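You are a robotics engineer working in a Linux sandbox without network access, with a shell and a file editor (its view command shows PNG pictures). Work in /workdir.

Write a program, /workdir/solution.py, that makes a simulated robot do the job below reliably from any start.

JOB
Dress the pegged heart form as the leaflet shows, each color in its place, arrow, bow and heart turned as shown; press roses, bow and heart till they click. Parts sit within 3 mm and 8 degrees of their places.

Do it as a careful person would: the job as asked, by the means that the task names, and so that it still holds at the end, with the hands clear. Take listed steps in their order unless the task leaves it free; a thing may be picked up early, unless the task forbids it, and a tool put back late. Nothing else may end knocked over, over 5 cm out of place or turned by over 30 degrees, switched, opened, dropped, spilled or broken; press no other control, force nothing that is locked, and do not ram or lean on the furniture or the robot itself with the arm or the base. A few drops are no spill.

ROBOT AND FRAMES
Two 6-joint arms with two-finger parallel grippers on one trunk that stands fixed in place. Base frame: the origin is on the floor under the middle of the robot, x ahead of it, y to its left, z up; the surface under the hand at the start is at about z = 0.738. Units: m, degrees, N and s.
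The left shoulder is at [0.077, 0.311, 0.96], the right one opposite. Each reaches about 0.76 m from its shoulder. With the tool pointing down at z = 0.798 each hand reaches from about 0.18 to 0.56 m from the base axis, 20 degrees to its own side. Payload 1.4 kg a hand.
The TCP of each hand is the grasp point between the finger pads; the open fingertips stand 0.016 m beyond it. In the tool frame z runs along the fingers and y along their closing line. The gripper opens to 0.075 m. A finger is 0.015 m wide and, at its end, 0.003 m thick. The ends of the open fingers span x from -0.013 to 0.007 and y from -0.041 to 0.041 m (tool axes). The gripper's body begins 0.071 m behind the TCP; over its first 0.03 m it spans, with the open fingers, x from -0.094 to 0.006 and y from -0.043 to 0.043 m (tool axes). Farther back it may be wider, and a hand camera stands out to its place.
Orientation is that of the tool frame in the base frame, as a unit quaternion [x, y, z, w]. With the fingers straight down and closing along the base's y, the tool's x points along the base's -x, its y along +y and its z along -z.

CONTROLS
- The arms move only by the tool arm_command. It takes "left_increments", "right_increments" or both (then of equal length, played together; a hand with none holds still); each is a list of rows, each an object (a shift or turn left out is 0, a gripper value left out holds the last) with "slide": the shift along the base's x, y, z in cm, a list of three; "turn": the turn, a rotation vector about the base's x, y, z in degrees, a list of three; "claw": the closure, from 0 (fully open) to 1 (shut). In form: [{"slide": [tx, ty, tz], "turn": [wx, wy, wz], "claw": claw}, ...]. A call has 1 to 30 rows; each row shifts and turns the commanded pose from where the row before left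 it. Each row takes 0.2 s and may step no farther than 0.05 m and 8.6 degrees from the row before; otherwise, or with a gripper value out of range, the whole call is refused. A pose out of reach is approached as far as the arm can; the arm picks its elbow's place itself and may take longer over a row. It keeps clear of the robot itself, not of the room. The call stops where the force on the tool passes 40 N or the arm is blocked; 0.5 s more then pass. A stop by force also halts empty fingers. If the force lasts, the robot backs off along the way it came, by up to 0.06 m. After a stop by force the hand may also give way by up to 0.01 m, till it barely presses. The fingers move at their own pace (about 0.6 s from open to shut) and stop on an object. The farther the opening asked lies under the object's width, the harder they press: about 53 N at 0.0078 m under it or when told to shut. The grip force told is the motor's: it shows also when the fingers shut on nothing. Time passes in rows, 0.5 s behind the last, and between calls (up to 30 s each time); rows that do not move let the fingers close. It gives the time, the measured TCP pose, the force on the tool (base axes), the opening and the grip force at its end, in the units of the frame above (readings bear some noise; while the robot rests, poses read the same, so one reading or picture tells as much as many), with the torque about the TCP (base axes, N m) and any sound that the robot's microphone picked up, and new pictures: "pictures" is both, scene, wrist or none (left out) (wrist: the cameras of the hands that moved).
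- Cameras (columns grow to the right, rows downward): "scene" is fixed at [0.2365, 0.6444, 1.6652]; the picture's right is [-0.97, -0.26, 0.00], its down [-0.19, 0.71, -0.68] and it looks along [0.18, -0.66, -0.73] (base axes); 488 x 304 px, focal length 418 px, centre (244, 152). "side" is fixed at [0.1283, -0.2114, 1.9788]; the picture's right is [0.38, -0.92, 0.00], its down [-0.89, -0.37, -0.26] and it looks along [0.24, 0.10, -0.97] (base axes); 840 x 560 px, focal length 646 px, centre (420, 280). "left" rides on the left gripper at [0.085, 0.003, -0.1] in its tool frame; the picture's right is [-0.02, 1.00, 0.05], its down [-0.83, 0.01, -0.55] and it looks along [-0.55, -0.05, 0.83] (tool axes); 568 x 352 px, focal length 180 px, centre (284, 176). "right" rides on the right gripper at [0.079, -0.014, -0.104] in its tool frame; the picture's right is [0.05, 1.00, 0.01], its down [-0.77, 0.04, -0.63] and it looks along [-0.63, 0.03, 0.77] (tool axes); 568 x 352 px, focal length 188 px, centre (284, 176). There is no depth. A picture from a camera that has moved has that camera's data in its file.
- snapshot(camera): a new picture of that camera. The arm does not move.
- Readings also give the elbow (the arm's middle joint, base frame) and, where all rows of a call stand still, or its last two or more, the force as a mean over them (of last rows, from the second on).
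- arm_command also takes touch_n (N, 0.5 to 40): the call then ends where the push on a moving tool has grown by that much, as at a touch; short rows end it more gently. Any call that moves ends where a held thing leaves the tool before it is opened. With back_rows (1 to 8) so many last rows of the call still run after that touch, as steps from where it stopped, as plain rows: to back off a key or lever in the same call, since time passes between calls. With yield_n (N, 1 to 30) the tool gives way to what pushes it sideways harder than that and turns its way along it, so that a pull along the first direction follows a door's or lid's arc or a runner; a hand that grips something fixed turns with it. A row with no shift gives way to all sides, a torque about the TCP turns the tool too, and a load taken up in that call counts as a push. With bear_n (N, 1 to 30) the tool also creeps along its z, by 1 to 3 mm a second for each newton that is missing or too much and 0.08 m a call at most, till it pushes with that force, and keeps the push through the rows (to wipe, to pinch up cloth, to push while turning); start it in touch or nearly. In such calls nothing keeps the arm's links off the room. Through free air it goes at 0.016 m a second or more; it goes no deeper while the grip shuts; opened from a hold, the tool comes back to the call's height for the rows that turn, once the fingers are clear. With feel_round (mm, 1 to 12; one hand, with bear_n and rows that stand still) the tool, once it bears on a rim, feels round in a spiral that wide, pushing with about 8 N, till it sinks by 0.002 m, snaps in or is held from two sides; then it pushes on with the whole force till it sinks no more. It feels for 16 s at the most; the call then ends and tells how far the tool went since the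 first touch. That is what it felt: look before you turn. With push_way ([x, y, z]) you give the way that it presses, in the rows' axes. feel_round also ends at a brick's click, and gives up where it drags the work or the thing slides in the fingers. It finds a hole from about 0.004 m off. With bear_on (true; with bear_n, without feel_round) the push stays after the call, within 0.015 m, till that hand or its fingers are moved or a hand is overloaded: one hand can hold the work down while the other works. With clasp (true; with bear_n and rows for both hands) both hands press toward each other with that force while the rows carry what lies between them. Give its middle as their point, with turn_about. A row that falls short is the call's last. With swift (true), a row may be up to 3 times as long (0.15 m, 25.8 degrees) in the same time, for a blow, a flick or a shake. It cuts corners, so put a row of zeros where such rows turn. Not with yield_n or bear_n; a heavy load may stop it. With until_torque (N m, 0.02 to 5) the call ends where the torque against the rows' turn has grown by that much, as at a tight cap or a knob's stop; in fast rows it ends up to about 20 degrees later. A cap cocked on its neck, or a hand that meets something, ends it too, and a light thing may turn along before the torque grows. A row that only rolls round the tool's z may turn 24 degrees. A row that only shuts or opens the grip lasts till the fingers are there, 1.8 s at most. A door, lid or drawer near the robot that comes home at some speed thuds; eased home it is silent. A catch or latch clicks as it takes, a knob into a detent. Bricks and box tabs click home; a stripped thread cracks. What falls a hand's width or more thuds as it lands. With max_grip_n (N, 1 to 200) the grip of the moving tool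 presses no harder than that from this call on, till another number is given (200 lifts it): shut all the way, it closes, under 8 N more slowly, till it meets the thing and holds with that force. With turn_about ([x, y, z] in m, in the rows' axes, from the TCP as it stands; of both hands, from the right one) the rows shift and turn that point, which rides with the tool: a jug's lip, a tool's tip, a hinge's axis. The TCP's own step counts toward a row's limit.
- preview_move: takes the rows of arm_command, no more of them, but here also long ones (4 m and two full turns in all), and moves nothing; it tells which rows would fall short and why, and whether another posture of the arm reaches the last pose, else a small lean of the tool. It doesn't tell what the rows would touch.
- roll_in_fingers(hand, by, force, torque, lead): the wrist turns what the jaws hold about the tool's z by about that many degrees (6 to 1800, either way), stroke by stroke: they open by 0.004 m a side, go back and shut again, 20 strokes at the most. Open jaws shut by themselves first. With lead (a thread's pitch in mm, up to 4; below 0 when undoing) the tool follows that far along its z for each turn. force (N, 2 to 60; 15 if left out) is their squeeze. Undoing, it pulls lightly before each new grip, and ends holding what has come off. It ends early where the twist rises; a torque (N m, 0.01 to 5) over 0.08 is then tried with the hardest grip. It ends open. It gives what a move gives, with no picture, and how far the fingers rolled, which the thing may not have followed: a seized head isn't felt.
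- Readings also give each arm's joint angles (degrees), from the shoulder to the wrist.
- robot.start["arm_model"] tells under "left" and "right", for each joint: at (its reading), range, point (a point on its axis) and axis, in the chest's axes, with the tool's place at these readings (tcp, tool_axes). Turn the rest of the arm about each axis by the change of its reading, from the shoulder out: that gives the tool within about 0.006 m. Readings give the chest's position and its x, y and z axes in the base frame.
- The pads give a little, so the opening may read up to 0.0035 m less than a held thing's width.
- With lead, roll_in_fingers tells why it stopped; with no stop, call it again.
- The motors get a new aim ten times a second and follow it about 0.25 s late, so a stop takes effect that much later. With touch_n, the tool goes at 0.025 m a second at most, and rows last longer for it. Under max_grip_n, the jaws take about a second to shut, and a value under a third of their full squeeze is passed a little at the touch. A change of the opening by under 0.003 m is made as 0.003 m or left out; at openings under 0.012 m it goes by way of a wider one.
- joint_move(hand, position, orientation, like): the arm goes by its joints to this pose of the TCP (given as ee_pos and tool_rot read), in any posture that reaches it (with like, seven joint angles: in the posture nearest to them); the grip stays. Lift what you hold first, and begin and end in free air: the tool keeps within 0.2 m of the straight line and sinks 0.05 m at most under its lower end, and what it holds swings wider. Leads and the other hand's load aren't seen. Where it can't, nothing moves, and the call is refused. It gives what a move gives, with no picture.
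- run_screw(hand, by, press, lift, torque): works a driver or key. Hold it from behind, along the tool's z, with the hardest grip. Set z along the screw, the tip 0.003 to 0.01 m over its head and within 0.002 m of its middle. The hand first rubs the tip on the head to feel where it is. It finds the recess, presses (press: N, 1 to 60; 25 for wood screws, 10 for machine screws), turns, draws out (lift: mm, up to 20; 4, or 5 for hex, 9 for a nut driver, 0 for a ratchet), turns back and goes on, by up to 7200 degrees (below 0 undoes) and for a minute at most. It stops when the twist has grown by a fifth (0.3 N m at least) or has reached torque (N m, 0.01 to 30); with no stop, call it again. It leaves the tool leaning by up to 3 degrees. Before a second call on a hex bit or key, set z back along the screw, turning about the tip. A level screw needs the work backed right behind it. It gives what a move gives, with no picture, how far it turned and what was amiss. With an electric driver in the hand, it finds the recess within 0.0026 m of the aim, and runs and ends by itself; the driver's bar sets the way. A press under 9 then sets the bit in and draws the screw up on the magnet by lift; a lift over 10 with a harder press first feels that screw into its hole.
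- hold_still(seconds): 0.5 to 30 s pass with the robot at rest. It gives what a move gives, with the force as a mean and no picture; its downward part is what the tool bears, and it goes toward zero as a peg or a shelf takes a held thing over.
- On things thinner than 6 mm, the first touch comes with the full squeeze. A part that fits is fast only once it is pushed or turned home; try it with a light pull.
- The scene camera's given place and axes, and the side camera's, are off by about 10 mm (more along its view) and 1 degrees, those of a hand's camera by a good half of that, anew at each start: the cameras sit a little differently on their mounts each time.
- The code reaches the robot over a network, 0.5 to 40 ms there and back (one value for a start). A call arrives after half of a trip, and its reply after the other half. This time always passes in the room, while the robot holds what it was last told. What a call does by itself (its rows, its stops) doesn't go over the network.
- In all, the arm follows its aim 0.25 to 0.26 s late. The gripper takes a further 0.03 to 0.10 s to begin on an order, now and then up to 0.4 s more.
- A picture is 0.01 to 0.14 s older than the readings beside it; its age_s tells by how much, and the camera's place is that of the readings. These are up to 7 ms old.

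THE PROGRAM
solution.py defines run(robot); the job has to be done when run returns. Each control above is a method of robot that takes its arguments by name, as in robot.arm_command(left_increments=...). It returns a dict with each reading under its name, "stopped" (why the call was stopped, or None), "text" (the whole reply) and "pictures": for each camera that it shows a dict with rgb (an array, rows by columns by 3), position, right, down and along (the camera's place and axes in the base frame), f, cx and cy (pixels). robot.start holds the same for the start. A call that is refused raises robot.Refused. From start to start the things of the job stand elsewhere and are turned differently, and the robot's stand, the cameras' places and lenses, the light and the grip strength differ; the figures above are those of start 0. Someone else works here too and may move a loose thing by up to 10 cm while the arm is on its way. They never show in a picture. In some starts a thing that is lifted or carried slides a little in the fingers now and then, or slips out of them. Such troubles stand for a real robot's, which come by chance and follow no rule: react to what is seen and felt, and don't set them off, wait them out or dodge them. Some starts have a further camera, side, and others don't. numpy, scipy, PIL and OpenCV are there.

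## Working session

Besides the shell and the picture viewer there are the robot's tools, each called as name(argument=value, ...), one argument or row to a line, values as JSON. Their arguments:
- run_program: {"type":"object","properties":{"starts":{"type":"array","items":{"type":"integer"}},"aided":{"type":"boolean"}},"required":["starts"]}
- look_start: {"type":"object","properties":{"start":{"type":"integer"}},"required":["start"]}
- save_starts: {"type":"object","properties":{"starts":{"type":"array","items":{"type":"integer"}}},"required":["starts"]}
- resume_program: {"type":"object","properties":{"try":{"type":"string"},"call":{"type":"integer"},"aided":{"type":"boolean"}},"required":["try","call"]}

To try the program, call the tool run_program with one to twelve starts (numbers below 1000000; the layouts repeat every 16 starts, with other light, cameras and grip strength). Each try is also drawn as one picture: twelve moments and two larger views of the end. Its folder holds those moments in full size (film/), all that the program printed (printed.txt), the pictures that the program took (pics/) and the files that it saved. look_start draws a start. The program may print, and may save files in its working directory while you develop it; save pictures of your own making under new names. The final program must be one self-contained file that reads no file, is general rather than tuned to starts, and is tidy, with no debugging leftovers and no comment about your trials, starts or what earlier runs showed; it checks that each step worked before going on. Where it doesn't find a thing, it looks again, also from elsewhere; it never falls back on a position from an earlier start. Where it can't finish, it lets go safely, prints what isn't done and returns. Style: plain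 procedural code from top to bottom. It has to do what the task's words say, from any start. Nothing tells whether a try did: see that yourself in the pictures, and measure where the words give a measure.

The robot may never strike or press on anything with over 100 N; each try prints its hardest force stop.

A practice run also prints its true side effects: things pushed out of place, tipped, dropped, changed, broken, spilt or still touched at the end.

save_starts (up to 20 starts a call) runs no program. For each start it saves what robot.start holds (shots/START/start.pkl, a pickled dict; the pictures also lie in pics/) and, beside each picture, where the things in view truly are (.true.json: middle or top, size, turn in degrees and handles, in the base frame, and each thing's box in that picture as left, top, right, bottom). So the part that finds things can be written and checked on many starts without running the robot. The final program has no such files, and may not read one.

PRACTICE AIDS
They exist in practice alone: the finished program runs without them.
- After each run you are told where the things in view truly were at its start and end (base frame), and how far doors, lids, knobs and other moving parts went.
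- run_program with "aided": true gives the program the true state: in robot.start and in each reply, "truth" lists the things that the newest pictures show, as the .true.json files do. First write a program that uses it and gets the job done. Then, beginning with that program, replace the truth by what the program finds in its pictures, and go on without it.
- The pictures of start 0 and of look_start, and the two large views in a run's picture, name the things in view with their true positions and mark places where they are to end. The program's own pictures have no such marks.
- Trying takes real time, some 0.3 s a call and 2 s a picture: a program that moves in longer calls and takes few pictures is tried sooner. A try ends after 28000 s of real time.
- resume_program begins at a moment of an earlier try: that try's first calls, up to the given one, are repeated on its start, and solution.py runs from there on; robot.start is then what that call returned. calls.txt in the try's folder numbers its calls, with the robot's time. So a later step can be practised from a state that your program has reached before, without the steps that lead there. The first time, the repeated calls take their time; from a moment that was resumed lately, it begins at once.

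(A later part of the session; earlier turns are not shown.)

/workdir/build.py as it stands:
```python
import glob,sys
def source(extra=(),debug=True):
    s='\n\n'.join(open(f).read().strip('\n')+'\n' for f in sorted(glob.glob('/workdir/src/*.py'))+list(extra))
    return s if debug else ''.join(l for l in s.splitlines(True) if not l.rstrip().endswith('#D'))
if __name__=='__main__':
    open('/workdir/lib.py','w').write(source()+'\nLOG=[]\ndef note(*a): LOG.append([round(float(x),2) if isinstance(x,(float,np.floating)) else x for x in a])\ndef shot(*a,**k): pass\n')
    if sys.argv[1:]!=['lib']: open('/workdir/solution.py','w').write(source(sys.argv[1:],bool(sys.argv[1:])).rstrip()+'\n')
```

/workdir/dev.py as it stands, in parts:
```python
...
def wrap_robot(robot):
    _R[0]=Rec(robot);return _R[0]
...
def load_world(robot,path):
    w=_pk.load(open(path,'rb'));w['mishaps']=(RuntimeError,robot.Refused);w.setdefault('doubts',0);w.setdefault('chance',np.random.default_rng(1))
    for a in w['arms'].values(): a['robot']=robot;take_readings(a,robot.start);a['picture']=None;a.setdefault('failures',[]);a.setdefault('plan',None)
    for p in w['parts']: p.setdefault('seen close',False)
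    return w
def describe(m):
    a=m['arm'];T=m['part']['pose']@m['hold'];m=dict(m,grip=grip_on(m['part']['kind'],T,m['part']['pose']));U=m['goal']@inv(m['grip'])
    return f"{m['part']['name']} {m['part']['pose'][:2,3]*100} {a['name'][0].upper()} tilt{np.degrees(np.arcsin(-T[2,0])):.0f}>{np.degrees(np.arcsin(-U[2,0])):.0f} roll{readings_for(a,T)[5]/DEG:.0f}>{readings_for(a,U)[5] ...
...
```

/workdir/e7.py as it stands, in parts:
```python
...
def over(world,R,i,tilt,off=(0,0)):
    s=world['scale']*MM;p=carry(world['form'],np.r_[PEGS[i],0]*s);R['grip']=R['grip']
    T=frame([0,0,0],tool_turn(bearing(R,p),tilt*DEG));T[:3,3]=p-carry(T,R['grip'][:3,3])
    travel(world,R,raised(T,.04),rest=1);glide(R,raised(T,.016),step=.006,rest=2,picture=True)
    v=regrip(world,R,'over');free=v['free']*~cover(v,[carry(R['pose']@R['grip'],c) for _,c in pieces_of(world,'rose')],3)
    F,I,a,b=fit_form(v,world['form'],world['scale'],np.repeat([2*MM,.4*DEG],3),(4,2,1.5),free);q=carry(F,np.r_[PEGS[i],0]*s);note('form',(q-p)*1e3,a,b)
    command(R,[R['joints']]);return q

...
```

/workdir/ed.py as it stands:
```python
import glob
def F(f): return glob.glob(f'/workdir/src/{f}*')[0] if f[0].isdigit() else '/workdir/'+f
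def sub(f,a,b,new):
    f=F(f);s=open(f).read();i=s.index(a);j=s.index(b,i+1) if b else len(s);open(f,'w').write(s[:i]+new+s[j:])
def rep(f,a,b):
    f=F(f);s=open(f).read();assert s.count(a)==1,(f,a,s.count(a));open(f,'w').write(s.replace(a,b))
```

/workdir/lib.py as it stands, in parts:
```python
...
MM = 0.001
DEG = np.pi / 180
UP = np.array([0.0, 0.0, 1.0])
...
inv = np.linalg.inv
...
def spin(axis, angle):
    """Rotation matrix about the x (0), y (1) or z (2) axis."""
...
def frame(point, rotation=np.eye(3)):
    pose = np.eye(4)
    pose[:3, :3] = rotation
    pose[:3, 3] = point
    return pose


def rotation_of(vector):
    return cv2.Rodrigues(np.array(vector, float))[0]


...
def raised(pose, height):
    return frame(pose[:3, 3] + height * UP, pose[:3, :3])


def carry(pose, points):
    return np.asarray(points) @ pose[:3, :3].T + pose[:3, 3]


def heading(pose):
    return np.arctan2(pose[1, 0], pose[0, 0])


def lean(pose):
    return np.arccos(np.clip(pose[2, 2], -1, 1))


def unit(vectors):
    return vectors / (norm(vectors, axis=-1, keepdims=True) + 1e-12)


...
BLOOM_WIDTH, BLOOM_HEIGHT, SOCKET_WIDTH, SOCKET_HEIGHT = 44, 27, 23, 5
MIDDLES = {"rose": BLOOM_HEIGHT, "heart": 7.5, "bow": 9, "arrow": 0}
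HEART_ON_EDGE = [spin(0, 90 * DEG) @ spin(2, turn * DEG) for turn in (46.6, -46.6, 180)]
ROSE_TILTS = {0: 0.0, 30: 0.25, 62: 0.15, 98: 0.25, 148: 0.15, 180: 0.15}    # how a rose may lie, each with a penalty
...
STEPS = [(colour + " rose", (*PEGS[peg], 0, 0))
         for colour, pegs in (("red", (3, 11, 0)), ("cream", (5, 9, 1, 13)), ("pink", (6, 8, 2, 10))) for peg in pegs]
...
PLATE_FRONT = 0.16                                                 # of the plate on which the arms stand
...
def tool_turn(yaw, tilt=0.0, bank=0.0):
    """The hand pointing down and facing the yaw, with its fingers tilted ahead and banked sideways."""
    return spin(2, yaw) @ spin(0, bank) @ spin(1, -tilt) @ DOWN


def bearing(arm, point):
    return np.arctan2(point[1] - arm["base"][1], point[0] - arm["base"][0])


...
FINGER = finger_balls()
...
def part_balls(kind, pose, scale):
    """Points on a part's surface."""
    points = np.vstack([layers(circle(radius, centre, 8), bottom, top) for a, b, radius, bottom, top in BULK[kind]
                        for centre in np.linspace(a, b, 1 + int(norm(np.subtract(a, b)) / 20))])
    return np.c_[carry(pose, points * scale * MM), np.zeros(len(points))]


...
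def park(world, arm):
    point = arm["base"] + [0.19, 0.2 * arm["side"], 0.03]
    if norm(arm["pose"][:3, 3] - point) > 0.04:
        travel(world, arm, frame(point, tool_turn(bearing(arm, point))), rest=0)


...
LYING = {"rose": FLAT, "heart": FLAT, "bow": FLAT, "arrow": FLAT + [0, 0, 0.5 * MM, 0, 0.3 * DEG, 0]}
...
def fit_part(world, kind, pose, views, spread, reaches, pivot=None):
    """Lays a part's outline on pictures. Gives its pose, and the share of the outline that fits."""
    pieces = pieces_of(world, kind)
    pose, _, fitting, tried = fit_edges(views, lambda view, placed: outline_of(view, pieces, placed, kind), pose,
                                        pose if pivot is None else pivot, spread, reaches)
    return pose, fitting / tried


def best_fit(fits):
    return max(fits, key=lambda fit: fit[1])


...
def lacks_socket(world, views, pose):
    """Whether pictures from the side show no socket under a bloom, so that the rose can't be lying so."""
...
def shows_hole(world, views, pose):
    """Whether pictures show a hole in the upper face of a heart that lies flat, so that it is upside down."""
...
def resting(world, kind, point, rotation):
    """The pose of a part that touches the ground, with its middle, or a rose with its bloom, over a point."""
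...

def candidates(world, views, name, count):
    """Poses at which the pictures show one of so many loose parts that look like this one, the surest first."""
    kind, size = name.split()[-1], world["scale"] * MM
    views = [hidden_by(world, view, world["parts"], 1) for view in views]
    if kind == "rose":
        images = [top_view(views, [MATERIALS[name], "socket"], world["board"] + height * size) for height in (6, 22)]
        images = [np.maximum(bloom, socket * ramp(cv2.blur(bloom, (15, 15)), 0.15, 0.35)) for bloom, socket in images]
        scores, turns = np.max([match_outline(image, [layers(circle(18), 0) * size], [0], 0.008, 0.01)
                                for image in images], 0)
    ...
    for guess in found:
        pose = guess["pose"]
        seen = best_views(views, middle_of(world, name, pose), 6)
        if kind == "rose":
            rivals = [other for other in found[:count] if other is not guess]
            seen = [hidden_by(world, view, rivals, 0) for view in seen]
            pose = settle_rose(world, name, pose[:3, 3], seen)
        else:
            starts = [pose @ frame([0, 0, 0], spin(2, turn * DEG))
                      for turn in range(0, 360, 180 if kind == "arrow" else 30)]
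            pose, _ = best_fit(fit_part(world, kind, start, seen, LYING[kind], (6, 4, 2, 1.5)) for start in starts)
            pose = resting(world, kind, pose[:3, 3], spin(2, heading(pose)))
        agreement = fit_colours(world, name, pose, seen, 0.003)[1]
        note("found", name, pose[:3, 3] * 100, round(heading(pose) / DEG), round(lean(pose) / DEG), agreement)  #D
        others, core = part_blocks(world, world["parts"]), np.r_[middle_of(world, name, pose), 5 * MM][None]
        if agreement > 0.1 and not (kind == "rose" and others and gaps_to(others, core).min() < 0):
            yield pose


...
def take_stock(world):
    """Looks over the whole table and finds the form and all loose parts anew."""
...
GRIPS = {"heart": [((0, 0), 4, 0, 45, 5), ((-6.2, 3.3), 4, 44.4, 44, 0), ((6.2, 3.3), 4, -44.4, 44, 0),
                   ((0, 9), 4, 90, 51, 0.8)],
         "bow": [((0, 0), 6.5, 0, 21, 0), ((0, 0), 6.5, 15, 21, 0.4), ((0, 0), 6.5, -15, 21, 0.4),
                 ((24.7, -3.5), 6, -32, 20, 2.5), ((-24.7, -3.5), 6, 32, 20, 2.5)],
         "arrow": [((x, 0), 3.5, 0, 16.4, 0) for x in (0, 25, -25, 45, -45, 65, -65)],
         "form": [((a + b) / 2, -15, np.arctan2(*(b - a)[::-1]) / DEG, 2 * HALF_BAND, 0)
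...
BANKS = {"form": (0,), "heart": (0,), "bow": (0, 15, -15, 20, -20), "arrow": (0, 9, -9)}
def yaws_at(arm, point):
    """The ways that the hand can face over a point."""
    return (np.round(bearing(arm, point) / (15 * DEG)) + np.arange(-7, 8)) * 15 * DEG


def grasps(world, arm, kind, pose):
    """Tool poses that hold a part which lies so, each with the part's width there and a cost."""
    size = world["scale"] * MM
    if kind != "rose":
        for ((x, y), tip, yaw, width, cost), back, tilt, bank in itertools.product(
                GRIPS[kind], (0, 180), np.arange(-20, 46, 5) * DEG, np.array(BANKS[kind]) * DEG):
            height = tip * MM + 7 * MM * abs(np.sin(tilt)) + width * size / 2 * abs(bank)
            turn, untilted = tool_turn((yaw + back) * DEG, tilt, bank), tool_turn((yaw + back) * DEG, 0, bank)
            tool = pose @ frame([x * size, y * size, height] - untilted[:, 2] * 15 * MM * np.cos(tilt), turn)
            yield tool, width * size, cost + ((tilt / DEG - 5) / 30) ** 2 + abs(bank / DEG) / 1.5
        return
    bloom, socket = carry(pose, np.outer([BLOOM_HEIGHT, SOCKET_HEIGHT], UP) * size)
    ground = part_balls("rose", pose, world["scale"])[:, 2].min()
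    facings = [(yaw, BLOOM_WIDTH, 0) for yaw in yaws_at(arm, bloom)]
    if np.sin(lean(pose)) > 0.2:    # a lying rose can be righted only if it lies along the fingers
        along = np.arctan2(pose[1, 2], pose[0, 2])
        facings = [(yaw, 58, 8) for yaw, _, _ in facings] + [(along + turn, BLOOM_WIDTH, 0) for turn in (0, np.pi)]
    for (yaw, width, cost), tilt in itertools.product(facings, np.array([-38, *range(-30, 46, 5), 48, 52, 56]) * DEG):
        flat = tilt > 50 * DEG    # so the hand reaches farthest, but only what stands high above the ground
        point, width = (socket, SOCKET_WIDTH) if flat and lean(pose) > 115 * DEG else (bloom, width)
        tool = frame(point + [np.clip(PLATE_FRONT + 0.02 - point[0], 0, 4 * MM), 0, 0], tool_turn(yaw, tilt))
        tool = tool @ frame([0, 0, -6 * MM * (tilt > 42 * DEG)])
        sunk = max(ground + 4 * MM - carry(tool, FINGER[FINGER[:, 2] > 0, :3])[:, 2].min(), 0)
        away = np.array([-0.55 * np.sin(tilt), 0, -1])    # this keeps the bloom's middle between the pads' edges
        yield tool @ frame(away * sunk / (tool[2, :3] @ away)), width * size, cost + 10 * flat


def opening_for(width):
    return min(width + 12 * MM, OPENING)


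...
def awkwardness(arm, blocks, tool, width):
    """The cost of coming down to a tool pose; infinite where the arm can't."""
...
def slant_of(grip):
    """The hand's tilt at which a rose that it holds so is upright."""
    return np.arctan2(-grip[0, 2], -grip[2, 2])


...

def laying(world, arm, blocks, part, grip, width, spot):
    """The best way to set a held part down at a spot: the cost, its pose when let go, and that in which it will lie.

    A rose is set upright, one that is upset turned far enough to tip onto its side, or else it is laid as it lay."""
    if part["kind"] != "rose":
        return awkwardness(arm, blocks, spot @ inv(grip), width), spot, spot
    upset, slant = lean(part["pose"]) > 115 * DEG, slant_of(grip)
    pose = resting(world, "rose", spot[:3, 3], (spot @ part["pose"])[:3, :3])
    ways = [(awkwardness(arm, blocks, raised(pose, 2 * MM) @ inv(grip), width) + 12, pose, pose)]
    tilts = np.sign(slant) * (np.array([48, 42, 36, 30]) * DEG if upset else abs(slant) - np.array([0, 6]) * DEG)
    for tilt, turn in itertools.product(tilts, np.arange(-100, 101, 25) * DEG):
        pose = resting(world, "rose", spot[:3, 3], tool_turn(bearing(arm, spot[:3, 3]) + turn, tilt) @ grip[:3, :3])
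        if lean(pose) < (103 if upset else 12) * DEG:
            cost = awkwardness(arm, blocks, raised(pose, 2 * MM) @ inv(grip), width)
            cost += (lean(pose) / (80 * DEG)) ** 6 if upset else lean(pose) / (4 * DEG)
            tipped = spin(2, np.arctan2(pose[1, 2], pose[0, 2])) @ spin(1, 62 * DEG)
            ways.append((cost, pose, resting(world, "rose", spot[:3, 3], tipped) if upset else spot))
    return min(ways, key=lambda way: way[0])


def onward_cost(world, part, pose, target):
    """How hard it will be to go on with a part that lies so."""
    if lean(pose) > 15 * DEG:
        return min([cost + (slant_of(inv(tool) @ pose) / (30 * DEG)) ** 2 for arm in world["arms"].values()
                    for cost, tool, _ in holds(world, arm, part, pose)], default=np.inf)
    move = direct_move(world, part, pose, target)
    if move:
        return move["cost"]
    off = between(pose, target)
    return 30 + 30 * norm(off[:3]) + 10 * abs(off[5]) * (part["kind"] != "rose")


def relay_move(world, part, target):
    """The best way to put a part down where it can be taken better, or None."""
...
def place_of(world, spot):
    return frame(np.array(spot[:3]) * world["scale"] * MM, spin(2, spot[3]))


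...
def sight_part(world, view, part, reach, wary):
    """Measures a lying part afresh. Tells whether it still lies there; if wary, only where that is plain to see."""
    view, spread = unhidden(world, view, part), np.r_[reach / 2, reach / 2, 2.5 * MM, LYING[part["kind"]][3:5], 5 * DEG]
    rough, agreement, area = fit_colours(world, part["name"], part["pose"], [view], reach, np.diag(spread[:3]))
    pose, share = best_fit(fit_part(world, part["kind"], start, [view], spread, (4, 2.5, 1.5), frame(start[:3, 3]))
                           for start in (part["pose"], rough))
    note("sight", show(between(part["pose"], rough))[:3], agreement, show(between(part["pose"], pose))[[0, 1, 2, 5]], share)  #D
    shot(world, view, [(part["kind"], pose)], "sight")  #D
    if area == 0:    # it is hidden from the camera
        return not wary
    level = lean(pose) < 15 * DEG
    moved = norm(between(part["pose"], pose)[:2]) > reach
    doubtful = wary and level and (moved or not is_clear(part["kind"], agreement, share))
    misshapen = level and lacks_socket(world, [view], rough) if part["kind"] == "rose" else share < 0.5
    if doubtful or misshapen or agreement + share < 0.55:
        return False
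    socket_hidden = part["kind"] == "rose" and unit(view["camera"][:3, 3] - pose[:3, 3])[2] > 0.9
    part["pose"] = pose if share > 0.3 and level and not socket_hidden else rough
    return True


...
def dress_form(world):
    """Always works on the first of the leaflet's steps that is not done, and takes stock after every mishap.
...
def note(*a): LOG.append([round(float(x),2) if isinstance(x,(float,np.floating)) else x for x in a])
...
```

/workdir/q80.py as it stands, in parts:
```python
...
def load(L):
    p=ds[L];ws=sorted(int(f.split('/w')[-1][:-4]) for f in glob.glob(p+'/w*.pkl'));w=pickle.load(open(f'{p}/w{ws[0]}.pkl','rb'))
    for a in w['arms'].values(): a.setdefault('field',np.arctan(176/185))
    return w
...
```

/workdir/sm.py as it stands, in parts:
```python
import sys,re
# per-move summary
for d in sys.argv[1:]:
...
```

```bash
cd /workdir && python3 - <<'E'
from ed import *
rep('55','''def candidates(''','''def settle_flat(world, kind, guess, views):
    """Tells from pictures how the flat part near a pose lies; the heart may stand on edge or lie upside down."""
    def tried(face):
        starts = [resting(world, kind, point, guess[:3, :3] @ spin(2, turn * DEG) @ face)
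                  for turn in range(0, 360, 180 if kind == "arrow" else 30)]
        pose, share = best_fit(fit_part(world, kind, start, views, LYING[kind], (6, 4, 2, 1.5), frame(start[:3, 3]))
                               for start in starts)
        note("face", kind, round(lean(face) / DEG), share)  #D
        pose = resting(world, kind, carry(pose, middle), spin(2, heading(pose[:3, :3] @ face.T)) @ face)
        return pose, share - 0.05 * lean(face)
    middle = UP * MIDDLES[kind] * world["scale"] * MM
    point = carry(guess, middle)
    pose, _ = best_fit(map(tried, [np.eye(3)] + HEART_ON_EDGE * (kind == "heart")))
    if kind == "heart" and lean(pose) < 15 * DEG and shows_hole(world, views, pose):
        return pose @ frame(2 * middle, spin(1, np.pi))
    return pose


def candidates(''')
sub('55','''            starts = [pose @ frame([0, 0, 0], spin(2, turn * DEG))''','''        agreement = fit_colours''','''            pose = settle_flat(world, kind, pose, seen)
''')
sub('60','def grasps(','def opening_for','''def rose_facings(world, arm, pose, flat):
    """Ways to face a rose: the point to grip, the hand's heading, the width there, and a cost."""
    by_socket, along = flat and lean(pose) > 115 * DEG, np.arctan2(pose[1, 2], pose[0, 2])
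    height, width = (SOCKET_HEIGHT, SOCKET_WIDTH) if by_socket else (BLOOM_HEIGHT, BLOOM_WIDTH)
    point = carry(pose, UP * height * world["scale"] * MM)
    if np.sin(lean(pose)) < 0.2:
        return [(point, yaw, width, 0) for yaw in yaws_at(arm, point)]
    # A lying rose can be righted only if it lies along the fingers.
    return [(point, yaw, 58, 8) for yaw in yaws_at(arm, point)] + [(point, along + yaw, width, 0) for yaw in (0, np.pi)]


def heart_facings(world, pose):
    """The same for a heart that stands on edge or lies upside down."""
    for (x, y), _, yaw, width, cost in GRIPS["heart"]:
        line = pose @ frame(np.array([x, y, MIDDLES["heart"]]) * world["scale"] * MM, spin(2, (yaw + 90) * DEG))
        if abs(line[2, 0]) < 0.2:
            yield from ((line[:3, 3], heading(line) + turn * DEG, width, cost) for turn in (90, -90))


def grasps(world, arm, kind, pose):
    """Tool poses that hold a part which lies so, each with the part's width there and a cost."""
    size = world["scale"] * MM
    if kind != "rose" and lean(pose) < 45 * DEG:
        for ((x, y), tip, yaw, width, cost), back, tilt, bank in itertools.product(
                GRIPS[kind], (0, 180), np.arange(-20, 46, 5) * DEG, np.array(BANKS[kind]) * DEG):
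            height = tip * MM + 7 * MM * abs(np.sin(tilt)) + width * size / 2 * abs(bank)
            turn, untilted = tool_turn((yaw + back) * DEG, tilt, bank), tool_turn((yaw + back) * DEG, 0, bank)
            tool = pose @ frame([x * size, y * size, height] - untilted[:, 2] * 15 * MM * np.cos(tilt), turn)
            yield tool, width * size, cost + ((tilt / DEG - 5) / 30) ** 2 + abs(bank / DEG) / 1.5
        return
    ground = part_balls(kind, pose, world["scale"])[:, 2].min()
    for tilt in np.array([-38, *range(-30, 46, 5), 48, 52, 56]) * DEG:
        flat = tilt > 50 * DEG    # so the hand reaches farthest, but only what stands high above the ground
        depth = 6 * MM * (tilt > 42 * DEG) if kind == "rose" else 13 * MM
        facings = rose_facings(world, arm, pose, flat) if kind == "rose" else heart_facings(world, pose)
        for point, yaw, width, cost in facings:
            tool = frame(point + [np.clip(PLATE_FRONT + 0.02 - point[0], 0, 4 * MM), 0, 0], tool_turn(yaw, tilt))
            tool = tool @ frame(-depth * UP)
            sunk = max(ground + 4 * MM - carry(tool, FINGER[FINGER[:, 2] > 0, :3])[:, 2].min(), 0)
            away = np.array([-0.55 * np.sin(tilt), 0, -1])    # this keeps the point between the pads' edges
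            yield tool @ frame(away * sunk / (tool[2, :3] @ away)), width * size, cost + 10 * flat


''')
sub('60','def laying(','def onward_cost','''def laying(world, arm, blocks, part, grip, width, spot):
    """The best way to set a held part down at a spot: the cost, its pose when let go, and that in which it will lie.

    A part on its side is set upright and one that is upset is put on its side, or else it is laid as it lay."""
    kind, point = part["kind"], spot[:3, 3]
    if kind != "rose" and lean(part["pose"]) < 45 * DEG:
        return awkwardness(arm, blocks, spot @ inv(grip), width), spot, spot
    upset, slant = lean(part["pose"]) > 115 * DEG, slant_of(grip)
    pose = resting(world, kind, point, (spot @ part["pose"])[:3, :3])
    ways = [(awkwardness(arm, blocks, raised(pose, 2 * MM) @ inv(grip), width) + 12, pose, pose)]
    tilts = np.sign(slant) * (np.array([48, 42, 36, 30]) * DEG if upset else abs(slant) - np.array([0, 6]) * DEG)
    for tilt, turn in itertools.product(tilts, np.arange(-100, 101, 25) * DEG):
        pose = resting(world, kind, point, tool_turn(bearing(arm, point) + turn, tilt) @ grip[:3, :3])
        if lean(pose) < (103 if upset else 12) * DEG:
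            cost = awkwardness(arm, blocks, raised(pose, 2 * MM) @ inv(grip), width)
            cost += (lean(pose) / (80 * DEG)) ** 6 if upset else lean(pose) / (4 * DEG)
            rest = rotation_of(unit(np.cross(UP, pose[:3, 2])) * (upset * SIDE_LEANS[kind] - lean(pose))) @ pose[:3, :3]
            cost += 5 * (kind == "heart" and upset and max(face[2] @ rest[2] for face in HEART_ON_EDGE) < 0.98)
            ways.append((cost, pose, resting(world, kind, point, rest)))
    return min(ways, key=lambda way: way[0])


''')
rep('15','''HEART_ON_EDGE =''','''SIDE_LEANS = {"rose": 62 * DEG, "heart": 90 * DEG}
HEART_ON_EDGE =''')
rep('70','''    misshapen = level and lacks_socket(world, [view], rough) if part["kind"] == "rose" else share < 0.5
''','''    misshapen = level and lacks_socket(world, [view], rough) if part["kind"] == "rose" else share < 0.5
    misshapen |= level and part["kind"] == "heart" and shows_hole(world, [view], pose)
''')
E
python3 build.py lib; sed -n '/^def fit_edges/,/^def form_outline/p' src/30_vision.py; cat > q100.py <<'E'
from W import *
import lib
rng=np.random.default_rng(int(sys.argv[1]))
for d in sys.argv[2:]:
    import re
    n=[int(l[1:].split()[0]) for l in open(f'runs/{d}/log.txt') if '===== heart' in l][0]
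    w=pickle.load(open(f'runs/{d}/w{n}.pkl','rb'));p=[p for p in w['parts'] if p['kind']=='heart'][0]
    p['pose']=resting(w,'heart',p['pose'][:3,3],spin(2,rng.uniform(0,7))@spin(1,np.pi));target=w['form']@place_of(w,STEPS[-1][1])
    for k in range(4):
        if lean(p['pose'])<.3: break
        t=time.time();m=relay_move(w,p,target)
        if not m: print(d,'NONE');break
        print(d,describe(m),m['goal'][:2,3],round(lean(m['goal'])/DEG),m['rest'][2,:3],'pt',carry(inv(m['hold']),[0,0,.0075])/MM,round(time.time()-t));p['pose']=m['rest']
E
python3 q100.py 0 039_start5000 036_start4000 036_start4003 036_start4013
```

```text
def fit_edges(views, edges, pose, pivot, spread, reaches):
    """Lays a thing's edges on pictures, by shifting and turning it in the frame of the pivot.

    edges(view, pose) gives each kind of edge: its map's name, its points, and their normals in the picture, which are
    the shorter the less they count. Gives the pose, its information matrix, how many points fit, and of how many."""
    change, lever = np.zeros(6), inv(pivot) @ pose
    for reach in reaches:
        placed, matches, tried = pivot @ twist(change) @ lever, [], 0
        for view in views:
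            for name, points, normals in edges(view, placed):
                pixels, across = project(view, carry(placed, points)), unit(normals)
                seen = sample(view["free"], pixels[:, None] + across[:, None] * [[-1], [1]]).min(1) > 0.9
                found, fall = find_edges(view, name, pixels[seen], across[seen], reach)
                matches.append((view, *np.hsplit(np.c_[points[seen], found, normals[seen]][fall > 0.06], [3, 5])))
                tried += seen.sum()
        if tried < 8:
            return pose, np.zeros((6, 6)), 0, 8

        def misses(x):
            moved = pivot @ twist(x) @ lever
            return np.concatenate([((project(view, carry(moved, points)) - found) * normals).sum(1)
                                   for view, points, found, normals in matches])
        change, information = robust_step(misses, change, spread, max(0.4, reach / 5))
    return pivot @ twist(change) @ lever, information, (np.abs(misses(change)) < 0.75).sum(), tried

039_start5000 heart [ 46.1  -22.58] R tilt45>-48 roll18>-73 w45 x-14 bank0 =13.9 [ 0.48 -0.27] 87 [-0.71 -0.7   0.  ] pt [ 0.03  6.81 18.66] 35
039_start5000 heart [ 47.99 -26.71] R tilt-30>54 roll58>-3 w45 x-14 bank-0 =3.9 [ 0.58 -0.2 ] 6 [-0. -0.  1.] pt [-0.97 -6.81 14.93] 19
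036_start4000 heart [ 37.21 -44.01] R tilt0>0 roll-2>-75 w42 x6 bank0 =32.5 [ 0.46 -0.47] 180 [-0.  0. -1.] pt [ 2.04  6.44 13.28] 128
036_start4000 heart [ 46.09 -46.89] R tilt48>-36 roll9>48 w42 x3 bank0 =8.6 [ 0.34 -0.51] 96 [ 0.71  0.7  -0.  ] pt [ 3.57 -6.44 16.54] 34
036_start4000 heart [ 33.63 -51.21] R tilt-30>54 roll-83>1 w42 x2 bank-0 =5.1 [ 0.43 -0.51] 6 [0. 0. 1.] pt [ 0.77  6.44 11.09] 24
036_start4003 heart [ 21.01 -34.65] R tilt-38>48 roll-5>-0 w45 x-13 bank0 =13.7 [0.34 0.2 ] 94 [-0.71 -0.7  -0.  ] pt [ 0.49 -6.77 17.97] 20
036_start4003 heart [33.94 19.5 ] L tilt-38>52 roll50>-55 w45 x-14 bank-0 =4.2 [0.36 0.12] 0 [-0. -0.  1.] pt [-1.25 -6.77 14.75] 21
036_start4013 heart [ 13.61 -57.23] R tilt-30>48 roll23>0 w42 x-15 bank0 =15.2 [0.38 0.16] 102 [-0.71 -0.7  -0.  ] pt [ 3.42 -8.88 19.24] 47
036_start4013 heart [38.13 15.58] L tilt-38>52 roll47>-5 w42 x-13 bank0 =2.9 [ 0.46 -0.1 ] 0 [-0. -0.  1.] pt [-1.49 -6.43 14.42] 19
```

```bash
cd /workdir && python3 - <<'E'
from ed import *
rep('60','''def heart_facings(world, pose):
    """The same for a heart that stands on edge or lies upside down."""''','''def heart_facings(world, pose, tilt):
    """The same for a heart that stands on edge or lies upside down; only a well tilted hand can turn it over."""''')
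rep('60','''        if abs(line[2, 0]) < 0.2:''','''        if abs(line[2, 0]) < 0.2 and abs(tilt) > 27 * DEG:''')
rep('60','''heart_facings(world, pose)
''','''heart_facings(world, pose, tilt)
''')
rep('60','''        pose = resting(world, kind, point, tool_turn(bearing(arm, point) + turn, tilt) @ grip[:3, :3])
        if lean(pose) < (103 if upset else 12) * DEG:
''','''        held = tool_turn(bearing(arm, point) + turn, tilt) @ grip[:3, :3]
        if lean(held) < (103 if upset else 12) * DEG:
            pose = resting(world, kind, point, held)
''')
rep('60','''rotation_of(unit(np.cross(UP, pose[:3, 2])) * (upset * SIDE_LEANS[kind] - lean(pose))) @ pose[:3, :3]''','''rotation_of(unit(np.cross(UP, held[:, 2])) * (upset * SIDE_LEANS[kind] - lean(held))) @ held''')
E
python3 build.py lib; python3 q100.py 0 039_start5000 036_start4000 036_start4003 036_start4013
cat > e61.py <<'E'
def run(robot):
    robot=wrap_robot(robot);robot.n=600;world=load_world(robot,'/workdir/runs/039_start5000/w474.pkl')
    take_stock(world)
    dress_form(world)
    for arm in world["arms"].values(): park(world, arm)
E
python3 build.py dev.py e61.py; sed -n '560,600p' runs/038_start5000/calls.txt | tr '\n' ';'
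```

```text
039_start5000 heart [ 46.1  -22.58] R tilt-38>48 roll-50>-3 w45 x-0 bank0 =10.2 [0.3  0.26] 94 [-0.71  0.7  -0.  ] pt [-2.87 -6.81 15.25] 13
039_start5000 heart [30.12 26.04] L tilt-38>52 roll43>-55 w45 x-1 bank0 =5.0 [0.39 0.24] 0 [-0. -0.  1.] pt [ 1.43 -6.81 11.38] 8
036_start4000 heart [ 37.21 -44.01] R tilt-38>48 roll-64>1 w42 x1 bank0 =10.5 [0.37 0.09] 94 [ 0.71  0.7  -0.  ] pt [-3.17  6.44 16.06] 28
036_start4000 heart [37.42  8.57] L tilt-38>52 roll60>2 w42 x1 bank-0 =3.9 [ 0.46 -0.  ] 0 [-0.  0.  1.] pt [ 1.03  6.44 11.22] 9
036_start4003 heart [ 21.01 -34.65] R tilt-38>48 roll-5>-0 w45 x-13 bank0 =13.7 [0.34 0.2 ] 94 [-0.71 -0.7  -0.  ] pt [ 0.49 -6.77 17.97] 8
036_start4003 heart [33.94 19.5 ] L tilt-38>52 roll50>-55 w45 x-14 bank-0 =4.2 [0.36 0.12] 0 [-0. -0.  1.] pt [-1.25 -6.77 14.75] 9
036_start4013 heart [ 13.61 -57.23] R tilt45>-42 roll-65>-42 w42 x-6 bank0 =11.5 [ 0.2 -0.6] 93 [-0.71  0.7  -0.  ] pt [ 1.68  3.32 18.21] 22
036_start4013 heart [ 20.45 -59.88] R tilt-30>54 roll83>0 w42 x-2 bank-0 =6.6 [ 0.45 -0.03] 6 [-0.  0.  1.] pt [ 0.76 -6.43 11.09] 12
560 1256.7 s arm_command;561 1257.5 s joint_move;562 1259.8 s arm_command;563 1260.5 s joint_move;564 1263.1 s arm_command;565 1263.9 s joint_move;566 1266.2 s arm_command;567 1267.0 s joint_move;568 1269.5 s arm_command;569 1270.3 s joint_move;570 1272.6 s arm_command;571 1273.4 s joint_move;572 1276.1 s arm_command;573 1276.9 s joint_move;574 1279.6 s arm_command;575 1280.4 s joint_move;576 1283.1 s arm_command;577 1283.9 s joint_move;578 1287.2 s arm_command;579 1288.0 s joint_move;580 1289.5 s arm_command;581 1290.3 s joint_move;582 1293.2 s arm_command;583 1294.0 s joint_move;584 1296.1 s arm_command;585 1296.9 s joint_move;586 1299.6 s arm_command;587 1300.4 s joint_move;588 1302.5 s arm_command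;589 1303.3 s joint_move;590 1305.4 s arm_command;591 1306.2 s joint_move;592 1308.9 s arm_command;593 1309.7 s joint_move;594 1311.8 s arm_command;595 1312.6 s joint_move;596 1315.3 s arm_command;597 1316.1 s joint_move;598 1318.2 s arm_command;599 1319.0 s joint_move;600 1321.8 s arm_command;
```

```bash
cd /workdir && cat e61.py && python3 build.py dev.py e61.py && python3 -c "import solution" && tail -5 solution.py
```

```text
def run(robot):
    robot=wrap_robot(robot);robot.n=600;world=load_world(robot,'/workdir/runs/039_start5000/w474.pkl')
    take_stock(world)
    dress_form(world)
    for arm in world["arms"].values(): park(world, arm)
def run(robot):
    robot=wrap_robot(robot);robot.n=600;world=load_world(robot,'/workdir/runs/039_start5000/w474.pkl')
    take_stock(world)
    dress_form(world)
    for arm in world["arms"].values(): park(world, arm)
```

resume_program(
  try="038_start5000",
  call=600,
  aided=true,
)

```text
start 5000: the program ran to its end; ended at 1964 s after 256 calls; force stops 0; side effects: none; picture: runs/041_start5000/film.png
truly, at the start (base frame, m): pegged heart form middle [0.491, 0.018, 0.767], turned -46.0 degrees; cupid arrow middle [0.651, -0.314, 0.763], turned 42.0 degrees; pop-on rose middle [0.325, 0.244, 0.771], turned 23.0 degrees; pop-on rose middle [0.586, 0.499, 0.762], turned 129.0 degrees; pop-on rose middle [0.191, 0.282, 0.771], turned -170.0 degrees; pop-on rose middle [0.24, 0.217, 0.771], turned -21.0 degrees; pop-on rose middle [0.308, 0.17, 0.771], turned -161.0 degrees; pop-on rose middle [0.267, 0.12, 0.771], turned -36.0 degrees; pop-on rose middle [0.437, 0.274, 0.771], turned 74.0 degrees; pop-on rose middle [0.332, 0.32, 0.771], turned -150.0 degrees; pop-on rose middle [0.322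, 0.432, 0.762], turned -146.0 degrees; pop-on rose middle [0.496, 0.413, 0.762], turned -56.0 degrees; pop-on rose middle [0.255, 0.331, 0.771], turned -20.0 degrees; ribbon bow middle [0.661, -0.145, 0.761], turned -80.0 degrees; pop-on heart middle [0.473, -0.213, 0.76], turned -28.0 degrees; wreath project board middle [0.483, 0.021, 0.748], turned -60.0 degrees
truly, at the end (base frame, m): pegged heart form middle [0.497, 0.019, 0.767], turned -45.0 degrees; cupid arrow middle [0.52, 0.007, 0.783], turned -21.0 degrees; pop-on rose middle [0.583, -0.066, 0.792], turned -17.0 degrees; pop-on rose middle [0.412, 0.105, 0.792], turned 53.0 degrees; pop-on rose middle [0.41, -0.067, 0.792], turned 175.0 degrees; pop-on rose middle [0.41, -0.01, 0.792], turned -23.0 degrees; pop-on rose middle [0.645, 0.019, 0.792], turned 167.0 degrees; pop-on rose middle [0.468, -0.067, 0.792], turned -81.0 degrees; pop-on rose middle [0.497, 0.168, 0.792], turned 72.0 degrees; pop-on rose middle [0.547, 0.142, 0.792], turned -166.0 degrees; pop-on rose middle [0.525, -0.067, 0.792], turned -145.0 degrees; pop-on rose middle [0.62, 0.069, 0.792], turned -117.0 degrees; pop-on rose middle [0.442, 0.153, 0.792], turned 86.0 degrees; ribbon bow middle [0.557, 0.082, 0.781], turned -45.0 degrees; pop-on heart middle [0.525, 0.007, 0.792], turned -22.0 degrees
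```

```bash
cd /workdir && ls && python3 sm.py 041_start5000 | tail -40 && grep -E "face|hole|=====|GONE|MISHAP" runs/041_start5000/log.txt | cut -c1-200 | head -60; wc -l src/*
```

```text
W.py
__pycache__
a1.py
bowv.pkl
build.py
c1.py
c2.py
c3.py
c4.py
c5.py
calls.py
col.pkl
dabs.pkl
dev.py
e1.py
e2.py
e20.py
e3.py
e30.py
e31.py
e32.py
e4.py
e40.py
e41.py
e42.py
e43.py
e44.py
e5.py
e50.py
e51.py
e52.py
e53.py
e54.py
e6.py
e60.py
e61.py
e7.py
e8.py
e9.py
e_res.py
ed.py
eps.pkl
f0.py
f1.py
f2.py
f3.py
f4.py
fake.py
final_v10.py
formavg.npy
fviews.pkl
g0.py
g1.py
g2.py
gcams.pkl
gfit.pkl
k0.py
kin.py
l1
l2
last.sh
leaf.py
leaf2.py
leaf3.py
lg.sh
lib.py
lint.py
log.txt
m.py
mont.py
o0.pkl
o1
o1.pkl
o1.txt
o2
o2.txt
p1.py
p2.py
p3.py
pics
plot.py
q1.py
q10.py
q100.py
q11.py
q12.py
q13.py
q14.py
q15.py
q16.py
q17.py
q18.py
q19.py
q2.py
q20.py
q21.py
q22.py
q23.py
q24.py
q25.py
q3.py
q30.py
q31.py
q32.py
q33.py
q34.py
q35.py
q36.py
q4.py
q40.py
q41.py
q42.py
q43.py
q44.py
q45.py
q46.py
q47.py
q48.py
q49.py
q5.py
q50.py
q51.py
q52.py
q53.py
q54.py
q55.py
q56.py
q57.py
q58.py
q59.py
q6.py
q60.py
q61.py
q62.py
q63.py
q64.py
q65.py
q66.py
q67.py
q68.py
q69.py
q7.py
q70.py
q71.py
q72.py
q73.py
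q74.py
q75.py
q76.py
q77.py
q78.py
q79.py
q8.py
q80.py
q81.py
q82.py
q83.py
q84.py
q85.py
q86.py
q87.py
q88.py
q89.py
q9.py
q90.py
q91.py
q92.py
q93.py
q94.py
q95.py
q96.py
q97.py
q98.py
q99.py
res.sh
rp.py
runs
shots
sights
sm.py
solution.py
src
src_v10
src_v2
src_v3
src_v4
src_v5
src_v6
src_v7
src_v8
src_v9
start0
strain.pkl
t1.py
t2.py
t3.py
tr.py
tt.py
v
vis.py
worlds
wviews.pkl
041_start5000  |662 relay hR=12.2 [34.06 18.92] 94.0  |694 relay hR=6.6 [ 55.53 -19.09] 6.0  |729 hR=1.4 GONE |749 relay hR=11.9 [30.45 25.71] 94.0  |784 relay hL=5.1 [43.66 30.82] 0.0  |815 hL=1.7 .x7p19!
[648 1402] face heart 0 0.4669
[648 1402] face heart 90 0.3095
[648 1402] face heart 90 0.3068
[648 1402] face heart 90 0.2651
[648 1402] hole [0.36 0.76 0.52]
[662 1444] face heart 0 0.5775
[662 1444] face heart 90 0.2386
[662 1444] face heart 90 0.2437
[662 1444] face heart 90 0.2457
[662 1444] hole [0.27 0.56 0.61]
[662 1444] ===== relay heart [ 40.04 -12.94] R tilt-38>48 roll-85>-3 w52 x-0 bank0 =12.2 [34.06 18.92] 94.0
[694 1549] face heart 0 0.2673
[694 1549] face heart 90 0.5327
[694 1549] face heart 90 0.5296
[694 1549] face heart 90 0.6984
[694 1549] ===== relay heart [34.87 20.08] R tilt48>-36 roll-2>-86 w52 x0 bank-0 =6.6 [ 55.53 -19.09] 6.0
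[729 1637] face heart 0 0.4877
[729 1637] face heart 90 0.1939
[729 1637] face heart 90 0.2022
[729 1637] face heart 90 0.1505
[729 1637] hole [0.3  0.94 0.81]
[729 1637] ===== heart [ 54.86 -19.51] R tilt25>25 roll29>-38 w45 x-6 bank0 =1.4
[733 1650] hole [0.25]
[733 1650] GONE ['heart']
[749 1684] face heart 0 0.6591
[749 1684] face heart 90 0.2506
[749 1684] face heart 90 0.261
[749 1684] face heart 90 0.2176
[749 1684] hole [0.29 0.37 0.47]
[749 1684] ===== relay heart [ 54.74 -19.57] R tilt-38>48 roll-85>-3 w52 x0 bank0 =11.9 [30.45 25.71] 94.0
[784 1794] face heart 0 0.2285
[784 1794] face heart 90 0.4423
[784 1794] face heart 90 0.4471
[784 1794] face heart 90 0.5354
[784 1794] ===== relay heart [30.2  25.54] L tilt-38>52 roll45>2 w52 x-0 bank-0 =5.1 [43.66 30.82] 0.0
[815 1878] face heart 0 0.66
[815 1878] face heart 90 0.356
[815 1878] face heart 90 0.3416
[815 1878] face heart 90 0.2339
[815 1878] hole [0.97 0.98 0.97]
[815 1878] ===== heart [43.84 30.74] L tilt25>25 roll-46>31 w45 x-6 bank0 =1.7
[819 1892] hole [0.98]
[820 1894] hole [0.98]
[821 1896] hole [0.96]
   110 src/10_base.py
    90 src/15_shapes.py
   235 src/20_arm.py
   153 src/25_space.py
   212 src/30_vision.py
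   139 src/40_calib.py
   120 src/45_survey.py
   143 src/50_parts.py
   285 src/55_find.py
   289 src/60_plan.py
   284 src/70_handle.py
   140 src/80_job.py
  2200 total
```

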